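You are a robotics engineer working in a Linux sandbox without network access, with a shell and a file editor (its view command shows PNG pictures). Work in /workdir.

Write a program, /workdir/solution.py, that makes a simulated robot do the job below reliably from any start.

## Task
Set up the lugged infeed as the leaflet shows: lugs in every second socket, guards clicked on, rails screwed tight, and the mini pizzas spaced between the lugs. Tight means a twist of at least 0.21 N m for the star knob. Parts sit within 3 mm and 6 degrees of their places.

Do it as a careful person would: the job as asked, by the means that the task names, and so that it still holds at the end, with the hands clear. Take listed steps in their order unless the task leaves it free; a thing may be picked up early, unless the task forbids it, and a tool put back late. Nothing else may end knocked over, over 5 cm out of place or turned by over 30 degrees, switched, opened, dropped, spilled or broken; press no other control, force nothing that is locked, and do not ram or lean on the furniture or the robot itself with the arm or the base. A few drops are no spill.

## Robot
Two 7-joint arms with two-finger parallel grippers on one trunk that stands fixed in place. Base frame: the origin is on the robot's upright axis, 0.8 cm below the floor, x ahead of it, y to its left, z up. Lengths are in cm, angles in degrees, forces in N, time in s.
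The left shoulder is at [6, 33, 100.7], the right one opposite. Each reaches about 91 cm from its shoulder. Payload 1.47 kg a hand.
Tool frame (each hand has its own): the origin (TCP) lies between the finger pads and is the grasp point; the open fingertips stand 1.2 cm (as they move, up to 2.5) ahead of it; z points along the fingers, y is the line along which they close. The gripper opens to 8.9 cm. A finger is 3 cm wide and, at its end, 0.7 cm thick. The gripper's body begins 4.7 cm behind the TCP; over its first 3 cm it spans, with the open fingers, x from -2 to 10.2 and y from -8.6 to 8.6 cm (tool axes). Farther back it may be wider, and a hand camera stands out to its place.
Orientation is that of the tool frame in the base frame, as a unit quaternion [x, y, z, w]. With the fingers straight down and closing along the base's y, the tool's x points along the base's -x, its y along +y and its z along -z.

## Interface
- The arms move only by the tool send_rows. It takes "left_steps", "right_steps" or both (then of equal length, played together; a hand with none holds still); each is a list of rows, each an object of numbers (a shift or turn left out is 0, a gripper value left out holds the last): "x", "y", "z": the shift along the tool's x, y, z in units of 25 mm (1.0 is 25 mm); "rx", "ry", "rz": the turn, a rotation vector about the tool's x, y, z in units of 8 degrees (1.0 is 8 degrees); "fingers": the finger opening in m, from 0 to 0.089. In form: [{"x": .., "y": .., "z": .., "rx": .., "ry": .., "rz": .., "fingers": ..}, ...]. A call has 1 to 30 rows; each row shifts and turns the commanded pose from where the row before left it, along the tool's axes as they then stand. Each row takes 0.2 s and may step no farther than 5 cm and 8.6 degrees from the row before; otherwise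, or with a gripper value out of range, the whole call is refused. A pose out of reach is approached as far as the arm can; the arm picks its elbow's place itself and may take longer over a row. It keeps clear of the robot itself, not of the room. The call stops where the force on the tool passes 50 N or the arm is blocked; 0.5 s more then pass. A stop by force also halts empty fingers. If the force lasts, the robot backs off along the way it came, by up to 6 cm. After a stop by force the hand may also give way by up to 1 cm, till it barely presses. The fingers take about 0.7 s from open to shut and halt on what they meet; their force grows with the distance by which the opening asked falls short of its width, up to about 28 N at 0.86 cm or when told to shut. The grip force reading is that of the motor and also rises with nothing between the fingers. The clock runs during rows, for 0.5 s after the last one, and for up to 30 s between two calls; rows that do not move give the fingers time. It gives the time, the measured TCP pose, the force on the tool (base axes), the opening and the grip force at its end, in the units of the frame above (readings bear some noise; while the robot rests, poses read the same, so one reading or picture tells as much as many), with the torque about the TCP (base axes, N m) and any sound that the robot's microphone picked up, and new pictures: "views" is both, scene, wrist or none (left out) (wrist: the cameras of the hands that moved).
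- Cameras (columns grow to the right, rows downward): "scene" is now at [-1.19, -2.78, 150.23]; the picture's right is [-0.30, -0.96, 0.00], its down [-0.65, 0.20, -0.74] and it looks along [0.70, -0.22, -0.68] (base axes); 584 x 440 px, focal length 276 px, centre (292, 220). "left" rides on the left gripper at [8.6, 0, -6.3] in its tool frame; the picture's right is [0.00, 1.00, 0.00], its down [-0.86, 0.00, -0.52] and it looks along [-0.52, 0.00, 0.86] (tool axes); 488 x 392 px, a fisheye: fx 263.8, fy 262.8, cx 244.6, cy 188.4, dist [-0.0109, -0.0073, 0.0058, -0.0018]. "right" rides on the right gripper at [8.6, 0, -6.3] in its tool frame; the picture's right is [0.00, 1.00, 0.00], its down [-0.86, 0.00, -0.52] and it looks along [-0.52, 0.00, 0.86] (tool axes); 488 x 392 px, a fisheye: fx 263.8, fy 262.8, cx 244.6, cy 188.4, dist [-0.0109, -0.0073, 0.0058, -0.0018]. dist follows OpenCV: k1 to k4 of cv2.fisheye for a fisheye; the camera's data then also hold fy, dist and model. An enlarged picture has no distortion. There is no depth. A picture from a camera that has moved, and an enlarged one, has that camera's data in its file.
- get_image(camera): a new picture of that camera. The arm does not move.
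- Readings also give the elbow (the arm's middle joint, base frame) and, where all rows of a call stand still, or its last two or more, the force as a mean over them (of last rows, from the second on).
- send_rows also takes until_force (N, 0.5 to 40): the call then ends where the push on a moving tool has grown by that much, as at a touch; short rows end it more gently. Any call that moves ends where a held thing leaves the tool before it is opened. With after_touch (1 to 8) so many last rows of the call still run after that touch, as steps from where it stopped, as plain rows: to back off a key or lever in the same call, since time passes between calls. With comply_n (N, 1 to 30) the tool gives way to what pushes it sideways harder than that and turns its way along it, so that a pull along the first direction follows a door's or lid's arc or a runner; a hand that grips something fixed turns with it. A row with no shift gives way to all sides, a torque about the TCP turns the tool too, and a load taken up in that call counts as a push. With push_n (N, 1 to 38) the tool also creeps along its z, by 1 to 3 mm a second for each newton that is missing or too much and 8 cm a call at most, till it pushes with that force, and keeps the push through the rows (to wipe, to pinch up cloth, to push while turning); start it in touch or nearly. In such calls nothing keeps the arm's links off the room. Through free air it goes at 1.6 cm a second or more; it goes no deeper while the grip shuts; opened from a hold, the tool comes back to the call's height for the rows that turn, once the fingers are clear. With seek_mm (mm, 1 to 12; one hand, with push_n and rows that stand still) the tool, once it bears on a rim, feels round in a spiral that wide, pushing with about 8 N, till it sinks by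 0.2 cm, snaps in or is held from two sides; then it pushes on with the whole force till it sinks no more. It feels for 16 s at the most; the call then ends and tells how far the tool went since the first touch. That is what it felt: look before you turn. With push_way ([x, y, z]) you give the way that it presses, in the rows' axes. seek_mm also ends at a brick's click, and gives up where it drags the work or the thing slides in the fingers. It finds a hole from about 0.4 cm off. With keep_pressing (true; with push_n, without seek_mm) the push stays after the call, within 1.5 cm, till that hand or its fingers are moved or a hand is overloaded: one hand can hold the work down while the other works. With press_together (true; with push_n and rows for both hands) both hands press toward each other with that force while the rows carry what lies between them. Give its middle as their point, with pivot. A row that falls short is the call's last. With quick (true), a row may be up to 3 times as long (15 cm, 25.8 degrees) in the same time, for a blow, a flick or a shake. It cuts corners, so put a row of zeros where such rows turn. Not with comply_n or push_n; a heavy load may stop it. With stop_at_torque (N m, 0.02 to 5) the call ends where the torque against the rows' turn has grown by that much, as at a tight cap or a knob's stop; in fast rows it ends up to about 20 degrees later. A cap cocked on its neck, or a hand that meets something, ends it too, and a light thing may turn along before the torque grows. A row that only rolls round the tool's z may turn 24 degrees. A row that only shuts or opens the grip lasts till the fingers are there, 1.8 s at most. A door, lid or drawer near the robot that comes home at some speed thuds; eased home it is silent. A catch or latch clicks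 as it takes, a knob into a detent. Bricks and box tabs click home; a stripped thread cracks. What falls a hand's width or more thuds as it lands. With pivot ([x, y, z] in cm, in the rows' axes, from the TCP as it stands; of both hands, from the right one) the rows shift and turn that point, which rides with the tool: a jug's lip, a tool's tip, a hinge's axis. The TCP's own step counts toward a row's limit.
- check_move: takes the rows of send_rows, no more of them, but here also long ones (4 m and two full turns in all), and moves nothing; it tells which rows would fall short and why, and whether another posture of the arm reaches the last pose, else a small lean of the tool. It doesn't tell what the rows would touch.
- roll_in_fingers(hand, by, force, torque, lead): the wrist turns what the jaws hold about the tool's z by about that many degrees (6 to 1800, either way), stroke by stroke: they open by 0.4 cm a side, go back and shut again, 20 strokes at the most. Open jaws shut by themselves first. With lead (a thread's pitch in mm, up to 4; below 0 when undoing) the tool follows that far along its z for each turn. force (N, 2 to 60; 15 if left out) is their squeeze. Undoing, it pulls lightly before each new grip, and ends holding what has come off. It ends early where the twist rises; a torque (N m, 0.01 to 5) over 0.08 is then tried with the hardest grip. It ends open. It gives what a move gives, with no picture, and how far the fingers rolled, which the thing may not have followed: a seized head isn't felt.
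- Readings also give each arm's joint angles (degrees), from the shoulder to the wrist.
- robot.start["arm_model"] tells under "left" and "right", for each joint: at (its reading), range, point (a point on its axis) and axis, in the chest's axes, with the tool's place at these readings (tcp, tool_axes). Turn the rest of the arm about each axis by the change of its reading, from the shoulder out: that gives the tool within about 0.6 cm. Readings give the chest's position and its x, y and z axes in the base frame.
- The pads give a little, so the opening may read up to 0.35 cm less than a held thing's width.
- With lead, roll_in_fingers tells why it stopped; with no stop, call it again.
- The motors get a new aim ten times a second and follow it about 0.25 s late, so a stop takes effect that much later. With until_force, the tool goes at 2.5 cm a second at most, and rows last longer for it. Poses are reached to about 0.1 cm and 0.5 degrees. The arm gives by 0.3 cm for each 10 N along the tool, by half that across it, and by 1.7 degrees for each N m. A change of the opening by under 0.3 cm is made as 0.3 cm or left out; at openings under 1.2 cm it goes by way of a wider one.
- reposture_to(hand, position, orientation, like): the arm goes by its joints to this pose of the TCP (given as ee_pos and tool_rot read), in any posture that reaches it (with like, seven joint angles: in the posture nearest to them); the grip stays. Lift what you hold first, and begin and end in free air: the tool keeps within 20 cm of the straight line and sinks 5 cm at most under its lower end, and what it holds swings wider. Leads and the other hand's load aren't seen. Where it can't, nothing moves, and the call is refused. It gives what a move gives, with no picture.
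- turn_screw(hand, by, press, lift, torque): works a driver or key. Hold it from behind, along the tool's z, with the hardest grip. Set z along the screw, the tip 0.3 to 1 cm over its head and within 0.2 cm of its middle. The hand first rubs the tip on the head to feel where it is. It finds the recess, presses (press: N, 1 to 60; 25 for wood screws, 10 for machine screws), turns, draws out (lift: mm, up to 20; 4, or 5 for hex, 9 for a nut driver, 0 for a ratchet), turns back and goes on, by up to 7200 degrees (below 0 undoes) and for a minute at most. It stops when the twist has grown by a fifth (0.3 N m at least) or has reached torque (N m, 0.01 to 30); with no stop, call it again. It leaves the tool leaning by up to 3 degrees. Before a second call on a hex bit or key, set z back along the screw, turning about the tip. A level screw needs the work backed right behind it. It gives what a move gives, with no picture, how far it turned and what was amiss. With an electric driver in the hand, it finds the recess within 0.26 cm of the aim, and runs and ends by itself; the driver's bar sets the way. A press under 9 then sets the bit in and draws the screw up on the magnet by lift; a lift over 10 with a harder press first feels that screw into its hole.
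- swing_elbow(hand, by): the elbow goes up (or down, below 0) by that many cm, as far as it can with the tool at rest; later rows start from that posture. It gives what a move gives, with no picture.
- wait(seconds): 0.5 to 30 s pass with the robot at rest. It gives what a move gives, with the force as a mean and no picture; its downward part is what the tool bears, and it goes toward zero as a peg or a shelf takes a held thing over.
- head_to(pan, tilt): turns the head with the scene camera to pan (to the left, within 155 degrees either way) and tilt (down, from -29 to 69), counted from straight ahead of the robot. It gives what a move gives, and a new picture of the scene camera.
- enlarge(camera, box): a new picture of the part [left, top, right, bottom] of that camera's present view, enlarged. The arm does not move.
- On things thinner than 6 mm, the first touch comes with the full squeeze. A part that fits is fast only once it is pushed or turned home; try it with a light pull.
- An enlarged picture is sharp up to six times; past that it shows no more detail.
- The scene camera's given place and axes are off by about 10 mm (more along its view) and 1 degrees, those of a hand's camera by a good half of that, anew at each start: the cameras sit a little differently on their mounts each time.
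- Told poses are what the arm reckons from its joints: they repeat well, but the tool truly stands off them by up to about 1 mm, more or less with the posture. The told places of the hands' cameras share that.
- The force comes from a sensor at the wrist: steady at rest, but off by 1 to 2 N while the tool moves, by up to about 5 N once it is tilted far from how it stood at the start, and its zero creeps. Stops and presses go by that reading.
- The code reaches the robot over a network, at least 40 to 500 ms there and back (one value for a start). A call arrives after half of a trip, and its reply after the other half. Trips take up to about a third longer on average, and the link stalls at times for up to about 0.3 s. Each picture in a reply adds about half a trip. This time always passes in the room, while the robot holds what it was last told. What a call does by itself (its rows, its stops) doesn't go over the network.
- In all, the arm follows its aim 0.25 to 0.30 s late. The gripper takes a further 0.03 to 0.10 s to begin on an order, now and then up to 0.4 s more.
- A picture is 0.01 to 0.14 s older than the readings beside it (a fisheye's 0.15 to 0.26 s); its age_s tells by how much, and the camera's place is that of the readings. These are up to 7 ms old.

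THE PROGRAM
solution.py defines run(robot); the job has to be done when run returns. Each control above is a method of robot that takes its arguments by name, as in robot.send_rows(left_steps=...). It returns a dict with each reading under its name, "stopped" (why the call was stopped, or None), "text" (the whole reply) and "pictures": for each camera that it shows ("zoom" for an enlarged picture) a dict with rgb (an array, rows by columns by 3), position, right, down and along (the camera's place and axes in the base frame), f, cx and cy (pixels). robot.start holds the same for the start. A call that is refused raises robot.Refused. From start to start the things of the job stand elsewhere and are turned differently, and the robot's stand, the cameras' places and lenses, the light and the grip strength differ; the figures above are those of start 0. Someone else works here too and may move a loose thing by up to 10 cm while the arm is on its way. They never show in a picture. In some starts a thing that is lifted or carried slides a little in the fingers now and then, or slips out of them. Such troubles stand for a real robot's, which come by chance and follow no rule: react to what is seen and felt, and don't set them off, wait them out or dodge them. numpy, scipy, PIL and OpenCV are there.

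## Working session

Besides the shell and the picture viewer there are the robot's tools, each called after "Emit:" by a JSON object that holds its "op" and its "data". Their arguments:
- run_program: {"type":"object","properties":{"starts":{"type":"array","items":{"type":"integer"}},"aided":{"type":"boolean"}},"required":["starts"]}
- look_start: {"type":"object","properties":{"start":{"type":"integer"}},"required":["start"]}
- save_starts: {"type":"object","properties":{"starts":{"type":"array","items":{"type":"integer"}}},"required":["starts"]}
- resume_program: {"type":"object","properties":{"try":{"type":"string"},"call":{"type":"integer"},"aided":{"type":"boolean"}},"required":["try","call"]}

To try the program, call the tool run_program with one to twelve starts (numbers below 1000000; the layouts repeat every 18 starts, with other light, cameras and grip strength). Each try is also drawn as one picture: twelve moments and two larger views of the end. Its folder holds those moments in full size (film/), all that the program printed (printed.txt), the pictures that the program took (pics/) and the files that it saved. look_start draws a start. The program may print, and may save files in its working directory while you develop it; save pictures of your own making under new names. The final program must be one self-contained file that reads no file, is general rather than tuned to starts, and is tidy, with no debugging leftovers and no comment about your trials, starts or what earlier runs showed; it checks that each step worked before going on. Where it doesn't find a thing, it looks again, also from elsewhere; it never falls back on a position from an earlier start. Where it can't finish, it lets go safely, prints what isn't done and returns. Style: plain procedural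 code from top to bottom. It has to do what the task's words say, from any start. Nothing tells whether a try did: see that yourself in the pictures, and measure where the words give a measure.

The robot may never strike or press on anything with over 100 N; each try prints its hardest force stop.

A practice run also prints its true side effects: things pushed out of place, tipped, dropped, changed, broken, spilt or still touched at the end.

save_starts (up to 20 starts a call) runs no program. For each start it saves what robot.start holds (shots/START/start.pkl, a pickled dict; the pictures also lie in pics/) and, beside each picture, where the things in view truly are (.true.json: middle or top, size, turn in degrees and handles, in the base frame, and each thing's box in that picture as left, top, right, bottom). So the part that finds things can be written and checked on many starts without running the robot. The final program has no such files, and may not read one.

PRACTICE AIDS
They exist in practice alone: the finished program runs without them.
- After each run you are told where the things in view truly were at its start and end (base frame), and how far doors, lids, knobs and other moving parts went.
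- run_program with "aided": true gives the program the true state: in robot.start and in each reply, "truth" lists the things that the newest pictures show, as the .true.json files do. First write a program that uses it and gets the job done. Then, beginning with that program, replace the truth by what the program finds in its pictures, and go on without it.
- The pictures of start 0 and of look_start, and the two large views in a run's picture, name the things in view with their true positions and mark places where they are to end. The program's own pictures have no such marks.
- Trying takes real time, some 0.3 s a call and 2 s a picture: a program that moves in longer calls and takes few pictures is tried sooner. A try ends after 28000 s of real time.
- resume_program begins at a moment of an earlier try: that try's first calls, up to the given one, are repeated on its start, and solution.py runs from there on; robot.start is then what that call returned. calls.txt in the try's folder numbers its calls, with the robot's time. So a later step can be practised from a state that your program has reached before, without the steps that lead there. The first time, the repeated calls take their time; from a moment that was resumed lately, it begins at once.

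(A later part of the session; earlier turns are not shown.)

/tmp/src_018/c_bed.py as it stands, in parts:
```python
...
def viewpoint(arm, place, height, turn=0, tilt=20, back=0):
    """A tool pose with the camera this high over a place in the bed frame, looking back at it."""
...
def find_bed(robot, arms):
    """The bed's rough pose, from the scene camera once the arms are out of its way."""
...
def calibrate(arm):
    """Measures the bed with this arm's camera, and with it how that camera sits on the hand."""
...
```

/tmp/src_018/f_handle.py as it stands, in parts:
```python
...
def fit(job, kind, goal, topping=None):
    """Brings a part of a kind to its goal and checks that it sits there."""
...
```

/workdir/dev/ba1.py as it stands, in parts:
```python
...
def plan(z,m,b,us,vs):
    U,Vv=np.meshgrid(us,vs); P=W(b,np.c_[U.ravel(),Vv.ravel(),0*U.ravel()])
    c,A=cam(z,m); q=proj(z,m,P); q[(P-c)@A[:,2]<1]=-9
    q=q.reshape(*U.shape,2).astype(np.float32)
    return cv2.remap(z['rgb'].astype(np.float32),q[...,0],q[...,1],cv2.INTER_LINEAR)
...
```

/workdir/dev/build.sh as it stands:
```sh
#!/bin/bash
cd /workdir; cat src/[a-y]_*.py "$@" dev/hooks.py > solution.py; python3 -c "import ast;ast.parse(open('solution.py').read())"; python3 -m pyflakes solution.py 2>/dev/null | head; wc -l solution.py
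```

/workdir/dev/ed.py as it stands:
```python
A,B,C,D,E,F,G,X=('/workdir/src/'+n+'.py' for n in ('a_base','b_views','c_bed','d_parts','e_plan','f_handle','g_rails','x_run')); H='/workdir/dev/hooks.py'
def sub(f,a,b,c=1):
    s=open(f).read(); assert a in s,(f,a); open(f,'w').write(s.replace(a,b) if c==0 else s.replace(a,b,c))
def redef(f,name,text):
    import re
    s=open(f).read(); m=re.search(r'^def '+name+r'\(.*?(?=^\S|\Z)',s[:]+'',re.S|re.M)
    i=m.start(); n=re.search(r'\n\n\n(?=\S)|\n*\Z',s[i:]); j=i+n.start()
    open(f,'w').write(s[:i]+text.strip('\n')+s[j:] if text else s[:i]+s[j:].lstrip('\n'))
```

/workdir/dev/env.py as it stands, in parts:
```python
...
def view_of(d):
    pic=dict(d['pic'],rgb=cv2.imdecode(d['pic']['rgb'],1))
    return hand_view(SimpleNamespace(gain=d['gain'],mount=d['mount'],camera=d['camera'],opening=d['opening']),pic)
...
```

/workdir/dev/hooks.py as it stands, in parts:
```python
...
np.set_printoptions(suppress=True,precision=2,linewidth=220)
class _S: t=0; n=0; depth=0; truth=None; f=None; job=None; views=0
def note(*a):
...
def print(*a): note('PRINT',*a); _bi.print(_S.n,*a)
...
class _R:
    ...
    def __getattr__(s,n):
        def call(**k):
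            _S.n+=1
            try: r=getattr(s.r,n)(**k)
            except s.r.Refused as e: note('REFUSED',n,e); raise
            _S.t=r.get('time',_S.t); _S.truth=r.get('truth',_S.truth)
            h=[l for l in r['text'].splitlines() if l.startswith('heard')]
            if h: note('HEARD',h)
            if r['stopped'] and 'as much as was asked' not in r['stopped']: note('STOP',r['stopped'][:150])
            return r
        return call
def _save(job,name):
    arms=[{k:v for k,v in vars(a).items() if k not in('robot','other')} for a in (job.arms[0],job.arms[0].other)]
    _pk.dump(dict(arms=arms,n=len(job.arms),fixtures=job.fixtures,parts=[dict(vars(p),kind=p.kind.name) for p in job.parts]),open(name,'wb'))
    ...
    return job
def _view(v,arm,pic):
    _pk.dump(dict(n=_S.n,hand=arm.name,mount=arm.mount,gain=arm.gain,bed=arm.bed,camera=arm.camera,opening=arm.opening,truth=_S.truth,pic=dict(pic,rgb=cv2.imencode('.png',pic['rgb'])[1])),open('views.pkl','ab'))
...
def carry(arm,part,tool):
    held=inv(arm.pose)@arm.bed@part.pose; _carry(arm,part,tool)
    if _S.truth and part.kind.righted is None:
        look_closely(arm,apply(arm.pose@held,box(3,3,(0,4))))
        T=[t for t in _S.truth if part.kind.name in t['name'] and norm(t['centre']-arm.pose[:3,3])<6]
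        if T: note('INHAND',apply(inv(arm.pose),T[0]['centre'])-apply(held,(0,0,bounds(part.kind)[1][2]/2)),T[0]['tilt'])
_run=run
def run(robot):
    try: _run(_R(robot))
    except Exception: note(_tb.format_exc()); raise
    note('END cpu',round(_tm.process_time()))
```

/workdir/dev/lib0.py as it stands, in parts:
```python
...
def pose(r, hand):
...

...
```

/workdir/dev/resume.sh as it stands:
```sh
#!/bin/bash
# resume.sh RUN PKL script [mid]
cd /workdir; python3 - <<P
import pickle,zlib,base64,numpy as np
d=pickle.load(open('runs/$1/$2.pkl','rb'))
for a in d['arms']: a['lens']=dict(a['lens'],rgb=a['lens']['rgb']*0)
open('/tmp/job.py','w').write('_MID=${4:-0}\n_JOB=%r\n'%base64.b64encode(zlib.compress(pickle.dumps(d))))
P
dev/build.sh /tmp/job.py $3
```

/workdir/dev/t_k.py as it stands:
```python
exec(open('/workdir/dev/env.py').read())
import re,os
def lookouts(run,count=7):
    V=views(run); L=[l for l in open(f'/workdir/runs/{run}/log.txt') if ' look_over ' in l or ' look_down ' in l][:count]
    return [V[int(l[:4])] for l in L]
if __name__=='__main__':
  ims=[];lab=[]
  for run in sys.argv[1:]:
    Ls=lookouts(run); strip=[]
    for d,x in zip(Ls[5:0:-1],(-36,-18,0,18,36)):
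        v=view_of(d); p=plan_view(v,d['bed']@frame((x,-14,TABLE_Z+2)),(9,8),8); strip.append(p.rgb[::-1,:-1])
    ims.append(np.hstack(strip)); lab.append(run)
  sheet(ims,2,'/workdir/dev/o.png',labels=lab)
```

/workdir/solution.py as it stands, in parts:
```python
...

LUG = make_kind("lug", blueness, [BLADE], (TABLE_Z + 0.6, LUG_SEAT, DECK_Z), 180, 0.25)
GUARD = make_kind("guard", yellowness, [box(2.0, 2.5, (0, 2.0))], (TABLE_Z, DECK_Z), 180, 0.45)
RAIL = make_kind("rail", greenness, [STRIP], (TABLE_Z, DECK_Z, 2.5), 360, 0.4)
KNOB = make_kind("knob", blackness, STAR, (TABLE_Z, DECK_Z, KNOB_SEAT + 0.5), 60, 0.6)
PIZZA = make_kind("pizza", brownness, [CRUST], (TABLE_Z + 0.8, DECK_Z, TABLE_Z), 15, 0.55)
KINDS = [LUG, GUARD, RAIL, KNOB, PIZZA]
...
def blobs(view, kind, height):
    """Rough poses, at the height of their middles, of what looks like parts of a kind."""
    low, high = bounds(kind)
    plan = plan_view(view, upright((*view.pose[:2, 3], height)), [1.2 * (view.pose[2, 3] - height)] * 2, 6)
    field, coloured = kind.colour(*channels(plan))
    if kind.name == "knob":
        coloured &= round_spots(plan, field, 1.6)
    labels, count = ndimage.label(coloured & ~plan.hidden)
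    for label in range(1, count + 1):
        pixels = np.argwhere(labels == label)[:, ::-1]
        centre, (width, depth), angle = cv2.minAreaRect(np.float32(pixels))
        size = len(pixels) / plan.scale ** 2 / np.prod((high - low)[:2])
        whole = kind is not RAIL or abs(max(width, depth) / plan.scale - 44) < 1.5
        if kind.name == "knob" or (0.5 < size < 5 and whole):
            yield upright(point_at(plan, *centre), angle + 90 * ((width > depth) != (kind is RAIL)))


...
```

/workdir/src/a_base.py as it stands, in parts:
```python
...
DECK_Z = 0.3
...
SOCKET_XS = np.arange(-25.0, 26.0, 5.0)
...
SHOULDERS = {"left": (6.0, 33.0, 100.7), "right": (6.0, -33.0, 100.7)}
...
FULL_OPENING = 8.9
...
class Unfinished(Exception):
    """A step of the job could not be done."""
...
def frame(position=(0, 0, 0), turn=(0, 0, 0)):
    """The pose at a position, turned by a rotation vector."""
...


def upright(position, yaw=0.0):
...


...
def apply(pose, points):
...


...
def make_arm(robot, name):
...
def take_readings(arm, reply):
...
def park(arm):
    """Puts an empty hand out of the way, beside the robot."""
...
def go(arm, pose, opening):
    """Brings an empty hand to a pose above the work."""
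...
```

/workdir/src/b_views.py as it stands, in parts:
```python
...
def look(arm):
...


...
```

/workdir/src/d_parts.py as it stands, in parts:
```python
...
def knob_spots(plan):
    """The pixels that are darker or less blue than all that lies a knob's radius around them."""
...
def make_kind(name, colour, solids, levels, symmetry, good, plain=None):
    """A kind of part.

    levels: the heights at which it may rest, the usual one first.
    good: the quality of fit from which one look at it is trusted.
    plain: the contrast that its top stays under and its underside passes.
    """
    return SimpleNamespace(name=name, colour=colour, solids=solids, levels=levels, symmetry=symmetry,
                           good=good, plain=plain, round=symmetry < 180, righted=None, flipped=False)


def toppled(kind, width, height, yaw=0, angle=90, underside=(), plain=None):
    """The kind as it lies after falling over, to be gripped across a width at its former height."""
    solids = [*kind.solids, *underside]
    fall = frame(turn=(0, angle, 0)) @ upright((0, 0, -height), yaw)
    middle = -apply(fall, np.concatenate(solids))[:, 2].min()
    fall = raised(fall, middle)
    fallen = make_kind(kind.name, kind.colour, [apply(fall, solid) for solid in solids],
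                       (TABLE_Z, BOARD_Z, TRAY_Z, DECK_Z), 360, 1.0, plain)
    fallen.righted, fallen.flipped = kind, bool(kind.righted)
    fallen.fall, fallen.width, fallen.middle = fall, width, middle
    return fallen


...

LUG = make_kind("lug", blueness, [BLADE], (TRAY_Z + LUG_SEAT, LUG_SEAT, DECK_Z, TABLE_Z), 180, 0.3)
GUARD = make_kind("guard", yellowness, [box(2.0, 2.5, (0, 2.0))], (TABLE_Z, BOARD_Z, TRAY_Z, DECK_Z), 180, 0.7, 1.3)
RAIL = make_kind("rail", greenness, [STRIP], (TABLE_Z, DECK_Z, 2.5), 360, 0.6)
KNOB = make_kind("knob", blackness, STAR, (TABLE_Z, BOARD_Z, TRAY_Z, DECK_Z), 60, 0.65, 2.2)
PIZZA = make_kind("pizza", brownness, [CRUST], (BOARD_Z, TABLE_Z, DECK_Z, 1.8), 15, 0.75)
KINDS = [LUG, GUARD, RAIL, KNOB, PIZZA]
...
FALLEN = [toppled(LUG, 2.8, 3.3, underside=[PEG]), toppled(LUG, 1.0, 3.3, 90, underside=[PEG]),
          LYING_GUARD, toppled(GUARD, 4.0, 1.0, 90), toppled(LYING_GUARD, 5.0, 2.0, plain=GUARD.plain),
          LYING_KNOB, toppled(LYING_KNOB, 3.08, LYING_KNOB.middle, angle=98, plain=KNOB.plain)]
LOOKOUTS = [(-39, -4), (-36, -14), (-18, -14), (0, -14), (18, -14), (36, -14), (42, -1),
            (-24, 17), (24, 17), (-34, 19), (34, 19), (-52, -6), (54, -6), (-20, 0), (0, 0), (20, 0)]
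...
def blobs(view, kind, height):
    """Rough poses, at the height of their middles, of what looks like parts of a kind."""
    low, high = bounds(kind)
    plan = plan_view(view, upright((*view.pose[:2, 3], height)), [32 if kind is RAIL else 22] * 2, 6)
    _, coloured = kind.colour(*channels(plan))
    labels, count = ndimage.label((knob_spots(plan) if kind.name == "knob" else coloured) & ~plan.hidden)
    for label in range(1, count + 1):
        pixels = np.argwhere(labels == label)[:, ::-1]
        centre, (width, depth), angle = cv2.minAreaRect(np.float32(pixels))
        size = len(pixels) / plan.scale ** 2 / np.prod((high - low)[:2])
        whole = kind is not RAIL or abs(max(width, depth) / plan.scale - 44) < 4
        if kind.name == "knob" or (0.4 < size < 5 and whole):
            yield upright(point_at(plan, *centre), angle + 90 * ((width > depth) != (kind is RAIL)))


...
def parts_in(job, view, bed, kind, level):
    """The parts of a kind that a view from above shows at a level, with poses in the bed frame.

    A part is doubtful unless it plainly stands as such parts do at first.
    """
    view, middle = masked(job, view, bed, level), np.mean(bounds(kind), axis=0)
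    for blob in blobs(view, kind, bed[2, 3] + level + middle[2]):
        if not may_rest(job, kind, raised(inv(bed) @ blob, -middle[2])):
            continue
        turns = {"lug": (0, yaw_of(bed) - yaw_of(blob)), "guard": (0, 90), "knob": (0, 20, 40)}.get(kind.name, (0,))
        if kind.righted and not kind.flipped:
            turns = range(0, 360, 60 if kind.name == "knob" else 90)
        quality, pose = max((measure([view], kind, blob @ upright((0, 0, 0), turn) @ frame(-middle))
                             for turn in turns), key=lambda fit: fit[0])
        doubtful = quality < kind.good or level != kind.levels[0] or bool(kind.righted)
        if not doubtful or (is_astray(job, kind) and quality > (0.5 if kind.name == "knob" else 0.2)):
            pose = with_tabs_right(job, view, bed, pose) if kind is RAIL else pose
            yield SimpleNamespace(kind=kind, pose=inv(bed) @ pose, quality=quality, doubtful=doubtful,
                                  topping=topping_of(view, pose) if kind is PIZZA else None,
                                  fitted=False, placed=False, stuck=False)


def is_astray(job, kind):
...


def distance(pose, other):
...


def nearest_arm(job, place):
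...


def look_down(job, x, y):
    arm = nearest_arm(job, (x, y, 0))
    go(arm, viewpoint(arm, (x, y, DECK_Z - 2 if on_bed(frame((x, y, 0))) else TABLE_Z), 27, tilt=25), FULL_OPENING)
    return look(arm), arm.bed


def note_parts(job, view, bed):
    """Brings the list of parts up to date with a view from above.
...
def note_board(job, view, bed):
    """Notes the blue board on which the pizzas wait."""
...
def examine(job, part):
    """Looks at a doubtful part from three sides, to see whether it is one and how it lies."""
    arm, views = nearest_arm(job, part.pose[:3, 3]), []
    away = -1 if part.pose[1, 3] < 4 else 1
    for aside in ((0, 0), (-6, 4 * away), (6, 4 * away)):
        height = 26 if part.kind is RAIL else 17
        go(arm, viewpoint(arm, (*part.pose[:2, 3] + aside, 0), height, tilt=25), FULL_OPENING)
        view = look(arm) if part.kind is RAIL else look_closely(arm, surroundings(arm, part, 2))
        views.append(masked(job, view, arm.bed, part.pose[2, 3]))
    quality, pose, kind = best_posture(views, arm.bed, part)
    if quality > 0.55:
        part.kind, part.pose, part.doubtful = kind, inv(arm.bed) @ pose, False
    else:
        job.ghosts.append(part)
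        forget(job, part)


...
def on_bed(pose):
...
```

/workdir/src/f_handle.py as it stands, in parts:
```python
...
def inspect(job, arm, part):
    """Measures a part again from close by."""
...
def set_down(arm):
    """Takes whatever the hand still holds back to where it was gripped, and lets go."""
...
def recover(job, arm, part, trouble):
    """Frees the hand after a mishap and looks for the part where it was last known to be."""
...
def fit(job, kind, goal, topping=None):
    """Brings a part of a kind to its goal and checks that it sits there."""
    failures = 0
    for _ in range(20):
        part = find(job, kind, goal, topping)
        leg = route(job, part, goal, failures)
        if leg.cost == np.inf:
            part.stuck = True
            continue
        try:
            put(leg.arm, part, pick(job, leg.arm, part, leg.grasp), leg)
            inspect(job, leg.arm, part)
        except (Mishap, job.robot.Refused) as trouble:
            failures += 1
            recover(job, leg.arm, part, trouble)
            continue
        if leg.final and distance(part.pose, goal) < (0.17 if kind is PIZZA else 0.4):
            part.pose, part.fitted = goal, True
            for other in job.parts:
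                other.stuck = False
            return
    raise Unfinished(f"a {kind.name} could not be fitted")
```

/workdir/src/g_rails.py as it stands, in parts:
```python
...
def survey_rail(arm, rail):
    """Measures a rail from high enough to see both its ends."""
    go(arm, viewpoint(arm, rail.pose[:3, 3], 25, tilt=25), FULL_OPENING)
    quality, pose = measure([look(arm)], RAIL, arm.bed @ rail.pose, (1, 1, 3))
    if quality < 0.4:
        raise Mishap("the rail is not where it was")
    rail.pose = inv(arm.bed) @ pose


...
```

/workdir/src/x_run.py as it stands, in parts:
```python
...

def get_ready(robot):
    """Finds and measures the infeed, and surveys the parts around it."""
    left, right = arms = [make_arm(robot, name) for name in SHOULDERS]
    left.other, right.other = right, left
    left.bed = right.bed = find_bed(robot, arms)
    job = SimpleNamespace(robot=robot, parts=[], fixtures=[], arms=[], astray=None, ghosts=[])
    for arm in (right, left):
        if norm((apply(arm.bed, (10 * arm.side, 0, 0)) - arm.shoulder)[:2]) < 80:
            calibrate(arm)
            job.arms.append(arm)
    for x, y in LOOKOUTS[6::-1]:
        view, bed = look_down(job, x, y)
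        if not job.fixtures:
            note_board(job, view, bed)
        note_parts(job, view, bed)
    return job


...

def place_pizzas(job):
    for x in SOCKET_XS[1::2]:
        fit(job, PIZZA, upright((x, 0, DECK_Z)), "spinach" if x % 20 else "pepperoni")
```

```bash
cd /workdir && python3 - <<'E'
exec(open('dev/ed.py').read())
sub(D,"    good: the quality of fit from which one look at it is trusted.\n","    good: the quality of fit from which it counts as seen.\n")
sub(D,"180, 0.3)","180, 0.25)"); sub(D,"180, 0.7, 1.3)","180, 0.45, 1.3)"); sub(D,"360, 0.6)","360, 0.4)"); sub(D,"60, 0.65, 2.2)","60, 0.6, 2.2)"); sub(D,"15, 0.75)","15, 0.55)")
sub(D,"360, 1.0, plain)","360, kind.good, plain)")
sub(D,"A part is doubtful unless it plainly stands as such parts do at first.","One that has gone astray may lie anyhow, so a poor fit will do, but it stays doubtful.")
sub(D,'''        doubtful = quality < kind.good or level != kind.levels[0] or bool(kind.righted)
        if not doubtful or (is_astray(job, kind) and quality > (0.5 if kind.name == "knob" else 0.2)):''','''        doubtful = is_astray(job, kind)
        if quality > (0.15 if doubtful and kind.name != "knob" else kind.good - 0.1 * doubtful):''')
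sub(D,'''    labels, count = ndimage.label((knob_spots(plan) if kind.name == "knob" else coloured) & ~plan.hidden)''','''    if kind.name == "knob":
        coloured = knob_spots(plan) & (cv2.blur(np.float32(coloured), (15, 15)) > 0.55)
    labels, count = ndimage.label(coloured & ~plan.hidden)''')
E
cat > dev/t_k4.py <<'E'
__name__='x'
exec(open('/workdir/dev/t_k.py').read())
import cProfile,pstats
for run in ('018_start6','019_start28'):
    job=SimpleNamespace(parts=[],fixtures=[],astray=None,ghosts=[]); t=time.time()
    for d in lookouts(run):
        v=view_of(d)
        if not job.fixtures: note_board(job,v,d['bed'])
        note_parts(job,v,d['bed'])
    print(run,round(time.time()-t),[(p.kind.name,*p.pose[:2,3].round().astype(int).tolist(),round(float(p.quality),2)) for p in job.parts])
E
python3 dev/t_k4.py
```

```text
018_start6 10 [('knob', 2, -13, 1.0), ('knob', -5, -16, 1.0), ('knob', 25, -14, 1.0), ('pizza', 43, -6, 1.0), ('pizza', 43, 2, 1.0), ('pizza', 44, -14, 0.99), ('guard', -18, -12, 0.97), ('pizza', 51, 4, 0.97), ('pizza', 52, -13, 0.88), ('guard', 10, -13, 0.79), ('lug', -42, -4, 0.73), ('knob', -11, -10, 0.72), ('lug', -37, -4, 0.64), ('lug', -42, -8, 0.59), ('lug', -42, 1, 0.57), ('lug', -37, 1, 0.52), ('lug', -37, -8, 0.48)]
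019_start28 12 [('knob', -4, -15, 1.0), ('guard', 18, -15, 1.0), ('knob', 29, -14, 1.0), ('lug', -37, -8, 0.99), ('pizza', 39, -12, 0.99), ('pizza', 40, -1, 0.99), ('pizza', 49, -11, 0.96), ('pizza', 40, 7, 0.94), ('pizza', 48, 7, 0.91), ('guard', -17, -14, 0.9), ('lug', -37, 1, 0.87), ('knob', 10, -11, 0.79), ('knob', 4, -11, 0.72), ('lug', -42, -4, 0.64), ('lug', -42, 1, 0.61), ('lug', -37, -4, 0.57), ('lug', -42, -8, 0.43)]
```

```bash
cd /workdir && python3 - <<'E'
exec(open('dev/ed.py').read())
redef(D,'look_down','''
def hover_over(arm, place, height):
    """Brings the hand's camera over a place, or as near as it gets: any view is of some use."""
    with suppress(Mishap, arm.robot.Refused):
        go(arm, viewpoint(arm, place, height, tilt=25), FULL_OPENING)


def look_down(job, x, y):
    arm = nearest_arm(job, (x, y, 0))
    hover_over(arm, (x, y, 0), 25 if on_bed(frame((x, y, 0))) else 22)
    return look(arm), arm.bed
''')
sub(D,'''        height = 26 if part.kind is RAIL else 17
        go(arm, viewpoint(arm, (*part.pose[:2, 3] + aside, 0), height, tilt=25), FULL_OPENING)
''','''        hover_over(arm, (*part.pose[:2, 3] + aside, 0), 26 if part.kind is RAIL else 17)
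''')
sub(G,"    go(arm, viewpoint(arm, rail.pose[:3, 3], 25, tilt=25), FULL_OPENING)","    hover_over(arm, rail.pose[:3, 3], 25)")
sub(F,"                other.stuck = False\n            return\n","                other.stuck = False\n            return part\n")
redef(X,'get_ready','''
def get_ready(job):
    """Finds and measures the infeed, and surveys the parts around it."""
    bed = find_bed(job.robot, job.hands)
    for arm in job.hands:
        arm.bed = bed
    for arm in job.hands[::-1]:
        if norm((apply(bed, (10 * arm.side, 0, 0)) - arm.shoulder)[:2]) < 80:
            calibrate(arm)
            job.arms.append(arm)
    if not job.arms:
        raise Unfinished("the infeed is out of reach")
    for x, y in LOOKOUTS[6::-1]:
        view, bed = look_down(job, x, y)
        if not job.fixtures:
            note_board(job, view, bed)
        note_parts(job, view, bed)
''')
redef(X,'place_pizzas','''
def still_at(job, part, goal):
    """Whether a part that only lies in its place is still there; if not, it counts as loose again."""
    arm = nearest_arm(job, goal[:3, 3])
    hover_over(arm, goal[:3, 3], 16)
    part.fitted = False
    try:
        inspect(job, arm, part)
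        part.fitted = distance(part.pose, goal) < 0.24
    except Mishap as trouble:
        recover(job, arm, part, trouble)
    return part.fitted


def place_pizzas(job):
    """Sets a pizza between each two lugs, the toppings in turn, and looks them all over at the end."""
    goals = [upright((x, 0, DECK_Z)) for x in SOCKET_XS[1::2]]
    pizzas = [None] * len(goals)
    for _ in range(4):
        gaps = [k for k, goal in enumerate(goals) if not (pizzas[k] and still_at(job, pizzas[k], goal))]
        if not gaps:
            return
        for k in gaps:
            pizzas[k] = fit(job, PIZZA, goals[k], "spinach" if k % 2 else "pepperoni")
    raise Unfinished("the pizzas did not stay in their places")


def run(robot):
    left, right = hands = [make_arm(robot, name) for name in SHOULDERS]
    left.other, right.other = right, left
    job = SimpleNamespace(robot=robot, hands=hands, arms=[], parts=[], fixtures=[], ghosts=[], astray=None)
    steps = {"lugs": fit_lugs, "guards": fit_guards, "rails": fit_rails,
             "star knobs": fit_knobs, "pizzas": place_pizzas}
    try:
        get_ready(job)
        for name in list(steps):
            steps[name](job)
            del steps[name]
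        print("The infeed is set up.")
    except (Unfinished, Mishap, robot.Refused) as trouble:
        print(f"Stopped, since {trouble}. Not done: {', '.join(steps)}.")
    for arm in hands:
        with suppress(Mishap, robot.Refused):
            if not arm.parked:
                set_down(arm)
                park(arm)
''')
s=open(H).read()
i=s.index('def _save'); j=s.index('def _view(')
s=s[:i]+'''_ALL=KINDS+FALLEN
def _pp(p): return p and dict(vars(p),kind=[k is p.kind for k in _ALL].index(True))
def _save(job,name):
    arms=[dict({k:v for k,v in vars(a).items() if k not in('robot','other')},lens=dict(a.lens,rgb=np.zeros(a.lens['rgb'].shape[:2]+(0,)))) for a in job.hands]
    _pk.dump(dict(arms=arms,use=[a.name for a in job.arms],fixtures=job.fixtures,parts=[*map(_pp,job.parts)],ghosts=[*map(_pp,job.ghosts)],astray=_pp(job.astray)),open(name,'wb'))
def _load(robot):
    import base64,zlib
    d=_pk.loads(zlib.decompress(base64.b64decode(_JOB))); arms=[SimpleNamespace(**a,robot=robot) for a in d['arms']]
    arms[0].other,arms[1].other=arms[1],arms[0]
    for a in arms: take_readings(a,robot.start); a.aim=a.pose; a.parked=a.parked and not _MID
    U=lambda p:p and SimpleNamespace(**dict(p,kind=_ALL[p['kind']]))
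    return SimpleNamespace(robot=robot,hands=arms,arms=[a for n in d['use'] for a in arms if a.name==n],fixtures=d['fixtures'],astray=U(d['astray']),ghosts=[*map(U,d['ghosts'])],parts=[*map(U,d['parts'])])
_find=find
def find(job,*a):
    _save(job,f'job{_S.n}.pkl'); return _find(job,*a)
'''+s[j:]
s=s.replace('''            try: r=getattr(s.r,n)(**k)
''','''            cut=None
            if _S.drop and n=='send_rows':
                key=[q for q in k if q.endswith('_steps')][0]; rows=k[key]; cut=int(_S.rng.integers(0,len(rows)))
                k[key]=rows[:cut+2]; rows[cut]['fingers']=min(.089,_S.drop/100+.012); _S.drop=None
            try: r=getattr(s.r,n)(**k)
''').replace('''            _S.t=r.get(''','''            if cut is not None: r=dict(r,stopped=f'stopped in row {cut+1}: FORCED the held thing left the tool')
            _S.t=r.get(''').replace("class _S: t=0;","class _S: drop=None; drops={}; t=0;")
s=s.replace("_run=run\n",'''_tr=travel
def travel(arm,*a):
    if arm.width and _S.drops.get(_S.kind,0)>0 and _S.rng.random()<_S.p:
        _S.drops[_S.kind]-=1; _S.drop=max(arm.width,5.4*(_S.kind=='pizza'))
    return _tr(arm,*a)
_find2=find
def find(job,kind,*a): _S.kind=kind.name; return _find2(job,kind,*a)
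_run=run
''').replace("    try: _run(_R(robot))","    _S.rng=np.random.default_rng(int(robot.start['pictures']['left']['rgb'].sum()) if robot.start.get('pictures',{}).get('left') else 1); _S.drops=dict(globals().get('_DROPS',{})); _S.p=globals().get('_P',.4); _S.kind=None\n    try: _run(_R(robot))")
s=s.replace("    if _S.truth and part.kind.righted is None:","    if _S.truth and part.kind.righted is None and globals().get('_INHAND'):")
open(H,'w').write(s)
sub('dev/resume.sh',"for a in d['arms']: a['lens']=dict(a['lens'],rgb=a['lens']['rgb']*0)\n","")
E
dev/build.sh; python3 dev/t_plan.py 13 14
```

```text
1718 solution.py
13 l16r4 l16r4 l22 l8 l0 l0 | r0 l4l0 | l22/60 r8/120 l0/240 r0/240 | r0l16 r16 r0 r0 r0 11
14 l22r12 l22r12 l38 l16 l4 l0 | FAIL l0 | r0l22/60 r30/60 l0/240 r0/240 | FAIL r30 r12 r8 r4 8
```

Emit:
{"op": "run_program", "data": {"starts": [2,6,9,11,13,22], "aided": true}}

```text
start 2: the program ran to its end; ended at 2408 s after 1401 calls; force stops 0; side effects: none; picture: runs/022_start2/film.png
truly, at the start (base frame, cm): pusher lug middle [57.8, 41.1, 76.1], turned -87.0 degrees; pusher lug middle [58.0, 36.1, 76.1], turned -87.0 degrees; pusher lug middle [62.3, 41.3, 76.1], turned -87.0 degrees; pusher lug middle [62.5, 36.3, 76.1], turned -87.0 degrees; pusher lug middle [66.7, 41.6, 76.1], turned -87.0 degrees; pusher lug middle [67.0, 36.6, 76.1], turned -87.0 degrees; guide rail middle [81.5, 28.2, 73.9], turned -78.0 degrees; guide rail middle [88.1, -20.7, 73.9], turned -88.0 degrees; pepperoni mini pizza middle [61.6, -42.8, 74.8], turned -90.0 degrees; spinach mini pizza middle [77.6, -50.8, 74.8], turned -40.0 degrees; pepperoni mini pizza middle [61.6, -50.8, 74.8], turned 10.0 degrees; spinach mini pizza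 middle [69.6, -42.8, 74.8], turned 60.0 degrees; pepperoni mini pizza middle [77.6, -42.8, 74.8], turned 110.0 degrees; sprocket guard middle [55.0, 17.1, 74.2], turned -70.0 degrees; sprocket guard middle [57.5, -15.2, 74.2], turned -84.0 degrees; star knob middle [51.7, 26.8, 74.5], turned -160.0 degrees
truly, at the end (base frame, cm): pusher lug middle [67.2, 24.5, 78.8], turned -87.0 degrees; pusher lug middle [68.8, -5.4, 78.8], turned -87.0 degrees; pusher lug middle [67.7, 14.6, 78.8], turned 93.0 degrees; pusher lug middle [69.3, -15.4, 78.8], turned -87.0 degrees; pusher lug middle [68.3, 4.6, 78.8], turned -87.0 degrees; pusher lug middle [69.9, -25.4, 78.8], turned -87.0 degrees; guide rail middle [62.9, -0.8, 78.9], turned -87.0 degrees; guide rail middle [74.1, -0.1, 78.9], turned 93.0 degrees; pepperoni mini pizza middle [68.6, -0.4, 79.0], turned -64.0 degrees; spinach mini pizza middle [77.6, -50.8, 74.8], turned -40.0 degrees; pepperoni mini pizza middle [69.2, -10.3, 79.0], turned 52.0 degrees; spinach mini pizza middle [69.6, -42.8, 74.8], turned 60.0 degrees; pepperoni mini pizza middle [68.1, 9.7, 79.0], turned 85.0 degrees; sprocket guard middle [67.0, 28.4, 79.2], turned -87.0 degrees; sprocket guard middle [70.1, -29.3, 79.2], turned 93.0 degrees; star knob middle [74.2, 14.9, 80.0], turned -149.0 degrees
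205 Trying again, since the part is not in the fingers.
1137 Trying again, since the fingers met something.
1197 Trying again, since the fingers met something.
1304 Trying again, since the fingers met something.
1397 Stopped, since a pizza could not be fitted. Not done: pizzas.

start 6: the program ran to its end; ended at 2140 s after 1237 calls; force stops 0; side effects: none; picture: runs/022_start6/film.png
truly, at the start (base frame, cm): pusher lug middle [57.1, 33.9, 76.3], turned -86.0 degrees; pusher lug middle [57.4, 28.9, 76.3], turned -86.0 degrees; pusher lug middle [61.5, 34.3, 76.3], turned -86.0 degrees; pusher lug middle [61.9, 29.3, 76.3], turned -86.0 degrees; pusher lug middle [66.0, 34.6, 76.3], turned -86.0 degrees; pusher lug middle [66.4, 29.6, 76.3], turned -86.0 degrees; guide rail middle [83.8, 17.3, 74.2], turned -86.0 degrees; guide rail middle [86.6, -29.4, 74.2], turned -95.0 degrees; pepperoni mini pizza middle [58.0, -52.3, 75.1], turned -81.0 degrees; spinach mini pizza middle [76.6, -58.1, 75.1], turned 173.0 degrees; pepperoni mini pizza middle [59.3, -60.2, 75.1], turned 19.0 degrees; spinach mini pizza middle [65.9, -51.0, 75.1], turned 69.0 degrees; pepperoni mini pizza middle [73.8, -49.6, 75.1], turned 119.0 degrees; sprocket guard middle [55.7, 9.6, 74.4], turned -84.0 degrees; sprocket guard middle [56.3, -18.6, 74.4], turned -94.0 degrees; star knob middle [52.6, -3.8, 74.8], turned -152.0 degrees
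truly, at the end (base frame, cm): pusher lug middle [66.8, 17.6, 79.0], turned -86.0 degrees; pusher lug middle [69.1, -12.3, 79.0], turned -86.0 degrees; pusher lug middle [67.6, 7.7, 79.0], turned -85.0 degrees; pusher lug middle [69.8, -22.3, 79.0], turned -86.0 degrees; pusher lug middle [68.3, -2.3, 79.0], turned -86.0 degrees; pusher lug middle [70.6, -32.2, 79.0], turned -86.0 degrees; guide rail middle [63.0, -7.6, 79.2], turned -86.0 degrees; guide rail middle [74.3, -7.0, 79.2], turned 94.0 degrees; pepperoni mini pizza middle [58.0, -52.3, 75.1], turned -81.0 degrees; spinach mini pizza middle [76.6, -58.1, 75.1], turned 173.0 degrees; pepperoni mini pizza middle [59.3, -60.2, 75.1], turned 19.0 degrees; spinach mini pizza middle [65.9, -51.0, 75.1], turned 69.0 degrees; pepperoni mini pizza middle [73.8, -49.6, 75.1], turned 119.0 degrees; sprocket guard middle [66.5, 21.5, 79.4], turned -86.0 degrees; sprocket guard middle [70.8, -36.1, 79.4], turned -86.0 degrees; star knob middle [74.0, 8.1, 80.3], turned -100.0 degrees
688 Trying again, since the knob is not where it was.
817 Trying again, since the knob is not where it was.
1233 Stopped, since no knob was found that a hand can get at. Not done: star knobs, pizzas.

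start 9: the program ran to its end; ended at 2973 s after 1576 calls; force stops 0; side effects: none; picture: runs/022_start9/film.png
truly, at the start (base frame, cm): pusher lug middle [63.2, 35.2, 76.9], turned -95.0 degrees; pusher lug middle [62.8, 30.2, 76.9], turned -95.0 degrees; pusher lug middle [67.7, 34.8, 76.9], turned -95.0 degrees; pusher lug middle [67.2, 29.9, 76.9], turned -95.0 degrees; pusher lug middle [72.1, 34.5, 76.9], turned -95.0 degrees; pusher lug middle [71.7, 29.5, 76.9], turned -95.0 degrees; guide rail middle [85.2, 14.2, 74.8], turned -102.0 degrees; guide rail middle [82.0, -37.1, 74.8], turned -98.0 degrees; pepperoni mini pizza middle [54.0, -48.6, 75.7], turned -104.0 degrees; spinach mini pizza middle [67.6, -60.1, 75.7], turned -54.0 degrees; pepperoni mini pizza middle [52.1, -56.3, 75.7], turned -4.0 degrees; spinach mini pizza middle [61.7, -50.5, 75.7], turned 46.0 degrees; pepperoni mini pizza middle [69.5, -52.4, 75.7], turned 96.0 degrees; sprocket guard middle [54.8, 13.3, 75.0], turned -85.0 degrees; sprocket guard middle [52.5, -26.6, 75.0], turned -14.0 degrees; star knob middle [57.0, 34.5, 75.3], turned -152.0 degrees
truly, at the end (base frame, cm): pusher lug middle [70.2, 17.5, 79.6], turned -95.0 degrees; pusher lug middle [67.7, -12.3, 79.6], turned -95.0 degrees; pusher lug middle [69.4, 7.6, 79.6], turned -95.0 degrees; pusher lug middle [66.9, -22.3, 79.6], turned -95.0 degrees; pusher lug middle [68.6, -2.4, 79.6], turned -95.0 degrees; pusher lug middle [66.0, -32.3, 79.6], turned -95.0 degrees; guide rail middle [62.5, -6.8, 79.8], turned -95.0 degrees; guide rail middle [73.7, -7.9, 79.8], turned 85.0 degrees; pepperoni mini pizza middle [69.0, 2.6, 79.9], turned -88.0 degrees; spinach mini pizza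 middle [67.6, -60.1, 75.7], turned -54.0 degrees; pepperoni mini pizza middle [69.8, 12.6, 79.9], turned 32.0 degrees; spinach mini pizza middle [69.1, 2.6, 81.6], turned 37.0 degrees; pepperoni mini pizza middle [68.2, -7.4, 79.9], turned 121.0 degrees; sprocket guard middle [70.5, 21.5, 80.0], turned -95.0 degrees; sprocket guard middle [65.7, -36.1, 80.0], turned 85.0 degrees; star knob middle [62.9, 8.2, 80.8], turned -125.0 degrees
443 Trying again, since the knob is not where it was.
498 Trying again, since the knob is not where it was.
665 Trying again, since the knob is not where it was.
1191 Trying again, since the fingers met something.
1333 Trying again, since the fingers met something.
1371 Trying again, since the fingers met something.
1421 Trying again, since the fingers met something.
1508 Trying again, since the fingers met something.
1542 Trying again, since the fingers met something.
1572 Stopped, since a pizza could not be fitted. Not done: pizzas.

start 11: the program ran to its end; ended at 535 s after 322 calls; force stops 0; side effects: lug on the floor; picture: runs/022_start11/film.png
truly, at the start (base frame, cm): pusher lug middle [61.3, 27.1, 76.1], turned -94.0 degrees; pusher lug middle [60.9, 22.1, 76.1], turned -94.0 degrees; pusher lug middle [65.8, 26.8, 76.1], turned -94.0 degrees; pusher lug middle [65.4, 21.8, 76.1], turned -94.0 degrees; pusher lug middle [70.3, 26.4, 76.1], turned -94.0 degrees; pusher lug middle [69.9, 21.4, 76.1], turned -94.0 degrees; guide rail middle [86.1, 6.6, 73.9], turned -97.0 degrees; guide rail middle [81.2, -38.9, 73.9], turned -89.0 degrees; pepperoni mini pizza middle [51.4, -55.0, 74.8], turned -89.0 degrees; spinach mini pizza middle [67.6, -62.6, 74.8], turned -39.0 degrees; pepperoni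 mini pizza middle [51.6, -63.0, 74.8], turned 11.0 degrees; spinach mini pizza middle [59.4, -54.8, 74.8], turned 61.0 degrees; pepperoni mini pizza middle [67.4, -54.6, 74.8], turned 111.0 degrees; sprocket guard middle [54.0, 3.1, 74.2], turned -89.0 degrees; sprocket guard middle [52.9, -26.7, 74.2], turned 40.0 degrees; star knob middle [54.3, 21.7, 74.5], turned 55.0 degrees
truly, at the end (base frame, cm): pusher lug middle [34.7, 33.6, -0.3], turned -56.0 degrees; pusher lug middle [66.2, -20.4, 78.8], turned -94.0 degrees; pusher lug middle [67.7, -0.4, 78.8], turned -95.0 degrees; pusher lug middle [65.4, -30.4, 78.8], turned -94.0 degrees; pusher lug middle [66.9, -10.4, 78.8], turned -95.0 degrees; pusher lug middle [64.6, -40.4, 78.8], turned -95.0 degrees; guide rail middle [86.1, 6.6, 73.9], turned -97.0 degrees; guide rail middle [81.2, -38.9, 73.9], turned -89.0 degrees; pepperoni mini pizza middle [51.4, -55.0, 74.8], turned -89.0 degrees; spinach mini pizza middle [67.6, -62.6, 74.8], turned -39.0 degrees; pepperoni mini pizza middle [51.6, -63.0, 74.8], turned 11.0 degrees; spinach mini pizza middle [59.4, -54.8, 74.8], turned 61.0 degrees; pepperoni mini pizza middle [67.4, -54.6, 74.8], turned 111.0 degrees; sprocket guard middle [54.0, 3.1, 74.2], turned -89.0 degrees; sprocket guard middle [52.9, -26.7, 74.2], turned 40.0 degrees; star knob middle [54.3, 21.7, 74.5], turned 55.0 degrees
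240 Trying again, since the part is not in the fingers.
318 Stopped, since no lug was found that a hand can get at. Not done: lugs, guards, rails, star knobs, pizzas.

start 13: the program ran to its end; ended at 3163 s after 1882 calls; force stops 0; side effects: none; picture: runs/022_start13/film.png
truly, at the start (base frame, cm): pusher lug middle [66.1, 36.9, 76.3], turned -95.0 degrees; pusher lug middle [65.7, 31.9, 76.3], turned -95.0 degrees; pusher lug middle [70.6, 36.5, 76.3], turned -95.0 degrees; pusher lug middle [70.2, 31.6, 76.3], turned -95.0 degrees; pusher lug middle [75.1, 36.2, 76.3], turned -95.0 degrees; pusher lug middle [74.7, 31.2, 76.3], turned -95.0 degrees; guide rail middle [89.1, 19.7, 74.2], turned 89.0 degrees; guide rail middle [85.8, -34.7, 74.2], turned -91.0 degrees; pepperoni mini pizza middle [55.5, -49.1, 75.1], turned -84.0 degrees; spinach mini pizza middle [72.3, -55.3, 75.1], turned -34.0 degrees; pepperoni mini pizza middle [56.4, -57.0, 75.1], turned 16.0 degrees; spinach mini pizza middle [63.5, -48.2, 75.1], turned 66.0 degrees; pepperoni mini pizza middle [71.4, -47.3, 75.1], turned 116.0 degrees; sprocket guard middle [61.1, 9.1, 74.4], turned -100.0 degrees; sprocket guard middle [56.2, -19.1, 74.4], turned 86.0 degrees; star knob middle [58.8, 24.7, 74.8], turned -161.0 degrees
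truly, at the end (base frame, cm): pusher lug middle [73.3, 19.3, 79.0], turned -95.0 degrees; pusher lug middle [70.8, -10.6, 79.0], turned -95.0 degrees; pusher lug middle [72.5, 9.3, 79.0], turned -95.0 degrees; pusher lug middle [70.0, -20.6, 79.0], turned -95.0 degrees; pusher lug middle [71.6, -0.7, 79.0], turned -95.0 degrees; pusher lug middle [69.2, -30.5, 79.0], turned -95.0 degrees; guide rail middle [76.9, -6.2, 79.2], turned 85.0 degrees; guide rail middle [65.6, -5.2, 79.2], turned -95.0 degrees; pepperoni mini pizza middle [72.1, 4.3, 79.3], turned -62.0 degrees; spinach mini pizza middle [72.3, -55.3, 75.1], turned -34.0 degrees; pepperoni mini pizza middle [72.9, 14.4, 79.3], turned 50.0 degrees; spinach mini pizza middle [72.2, 4.3, 81.0], turned -128.0 degrees; pepperoni mini pizza middle [71.4, -5.6, 79.3], turned 144.0 degrees; sprocket guard middle [73.6, 23.2, 79.4], turned 85.0 degrees; sprocket guard middle [68.9, -34.5, 79.4], turned 85.0 degrees; star knob middle [66.0, 9.8, 80.3], turned -145.0 degrees
352 Trying again, since the part is not in the fingers.
1204 Trying again, since the knob is not where it was.
1428 Trying again, since the pizza is not where it was.
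1460 Trying again, since the pizza is not where it was.
1490 Trying again, since the pizza is not where it was.
1618 Trying again, since the fingers met something.
1643 Trying again, since the fingers met something.
1706 Trying again, since the fingers met something.
1813 Trying again, since the fingers met something.
1849 Trying again, since the fingers met something.
1872 Trying again, since the fingers met something.
1878 Stopped, since a pizza could not be fitted. Not done: pizzas.

start 22: the program ran to its end; ended at 3520 s after 1894 calls; force stops 0; side effects: none; picture: runs/022_start22/film.png
truly, at the start (base frame, cm): pusher lug middle [59.4, 37.9, 76.1], turned -90.0 degrees; pusher lug middle [59.4, 32.9, 76.1], turned -90.0 degrees; pusher lug middle [63.9, 37.9, 76.1], turned -90.0 degrees; pusher lug middle [63.9, 32.9, 76.1], turned -90.0 degrees; pusher lug middle [68.4, 37.9, 76.1], turned -90.0 degrees; pusher lug middle [68.4, 32.9, 76.1], turned -90.0 degrees; guide rail middle [87.4, 21.5, 74.0], turned -90.0 degrees; guide rail middle [85.6, -30.0, 74.0], turned -86.0 degrees; pepperoni mini pizza middle [54.4, -39.5, 74.9], turned 128.0 degrees; spinach mini pizza middle [70.6, -52.2, 74.9], turned -53.0 degrees; pepperoni mini pizza middle [55.0, -48.6, 74.9], turned -3.0 degrees; spinach mini pizza middle [63.3, -42.1, 74.9], turned 173.0 degrees; pepperoni mini pizza middle [72.4, -44.4, 74.9], turned 97.0 degrees; sprocket guard middle [55.3, 13.5, 74.2], turned -76.0 degrees; sprocket guard middle [52.4, -26.0, 74.2], turned -98.0 degrees; star knob middle [53.7, 6.7, 74.6], turned 35.0 degrees
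truly, at the end (base frame, cm): pusher lug middle [67.9, 20.8, 78.8], turned -90.0 degrees; pusher lug middle [67.9, -9.2, 78.8], turned -90.0 degrees; pusher lug middle [67.9, 10.9, 78.8], turned -90.0 degrees; pusher lug middle [67.9, -19.1, 78.8], turned -90.0 degrees; pusher lug middle [67.9, 0.9, 78.8], turned -90.0 degrees; pusher lug middle [67.9, -29.1, 78.8], turned -90.0 degrees; guide rail middle [62.3, -4.2, 79.0], turned -90.0 degrees; guide rail middle [73.4, -4.2, 79.0], turned 90.0 degrees; pepperoni mini pizza middle [67.9, -4.1, 79.1], turned 134.0 degrees; spinach mini pizza middle [70.6, -52.2, 74.9], turned -53.0 degrees; pepperoni mini pizza middle [68.0, 15.9, 79.1], turned 20.0 degrees; spinach mini pizza middle [67.8, 5.9, 80.8], turned -123.0 degrees; pepperoni mini pizza middle [67.9, 5.9, 79.1], turned 110.0 degrees; sprocket guard middle [67.9, 24.8, 79.3], turned -90.0 degrees; sprocket guard middle [67.9, -33.0, 79.3], turned 90.0 degrees; star knob middle [74.4, 10.9, 80.1], turned 107.0 degrees
468 Trying again, since the knob is not where it was.
536 Trying again, since the knob is not where it was.
749 Trying again, since the knob is not where it was.
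769 Trying again, since the knob is not where it was.
820 Trying again, since the knob is not where it was.
842 Trying again, since the knob is not where it was.
1497 Trying again, since the fingers met something.
1548 Trying again, since the pizza is not where it was.
1686 Trying again, since the fingers met something.
1884 Trying again, since the fingers met something.
1890 Stopped, since a pizza could not be fitted. Not done: pizzas.
```

```bash
cd /workdir && ls && wc -l src/*.py dev/*.py && cat dev/build.sh && cat dev/L && cat dev/ed.py
```

```text
dev
pics
runs
shots
solution.py
src
start0
   317 src/a_base.py
   158 src/b_views.py
   137 src/c_bed.py
   343 src/d_parts.py
   176 src/e_plan.py
   245 src/f_handle.py
   137 src/g_rails.py
    92 src/x_run.py
    79 dev/ba0.py
    60 dev/ba1.py
    29 dev/e1.py
    21 dev/e10.py
    32 dev/e2.py
    53 dev/e3.py
    29 dev/e4.py
    37 dev/e5.py
    53 dev/e6.py
    36 dev/e7.py
     5 dev/e8.py
     2 dev/e9.py
     8 dev/ed.py
    35 dev/env.py
   113 dev/hooks.py
    32 dev/layouts.py
   118 dev/lib0.py
    14 dev/meas.py
    18 dev/mont.py
    11 dev/show.py
    31 dev/summ.py
    25 dev/t_cal.py
    29 dev/t_hover.py
     9 dev/t_insp.py
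    13 dev/t_k.py
    17 dev/t_k2.py
    11 dev/t_k3.py
    10 dev/t_k4.py
    19 dev/t_parts.py
    28 dev/t_plan.py
    15 dev/t_prof.py
    23 dev/t_r2.py
    17 dev/t_rail.py
    19 dev/t_s.py
     6 dev/t_scene.py
    13 dev/t_scene2.py
    26 dev/t_shape.py
    16 dev/t_sock.py
    10 dev/t_sock2.py
    40 dev/t_sock3.py
     9 dev/t_v.py
    25 dev/util.py
  2801 total
#!/bin/bash
cd /workdir; cat src/[a-y]_*.py "$@" dev/hooks.py > solution.py; python3 -c "import ast;ast.parse(open('solution.py').read())"; python3 -m pyflakes solution.py 2>/dev/null | head; wc -l solution.py
#!/bin/bash
awk -v a=$2 -v b=$3 '$1>=a && $1<=b' /workdir/runs/$1/log.txt | grep -v " go \| travel \|  parts " | sed 's/  */ /g' | cut -c1-${4:-200}
A,B,C,D,E,F,G,X=('/workdir/src/'+n+'.py' for n in ('a_base','b_views','c_bed','d_parts','e_plan','f_handle','g_rails','x_run')); H='/workdir/dev/hooks.py'
def sub(f,a,b,c=1):
    s=open(f).read(); assert a in s,(f,a); open(f,'w').write(s.replace(a,b) if c==0 else s.replace(a,b,c))
def redef(f,name,text):
    import re
    s=open(f).read(); m=re.search(r'^def '+name+r'\(.*?(?=^\S|\Z)',s[:]+'',re.S|re.M)
    i=m.start(); n=re.search(r'\n\n\n(?=\S)|\n*\Z',s[i:]); j=i+n.start()
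    open(f,'w').write(s[:i]+text.strip('\n')+s[j:] if text else s[:i]+s[j:].lstrip('\n'))
```

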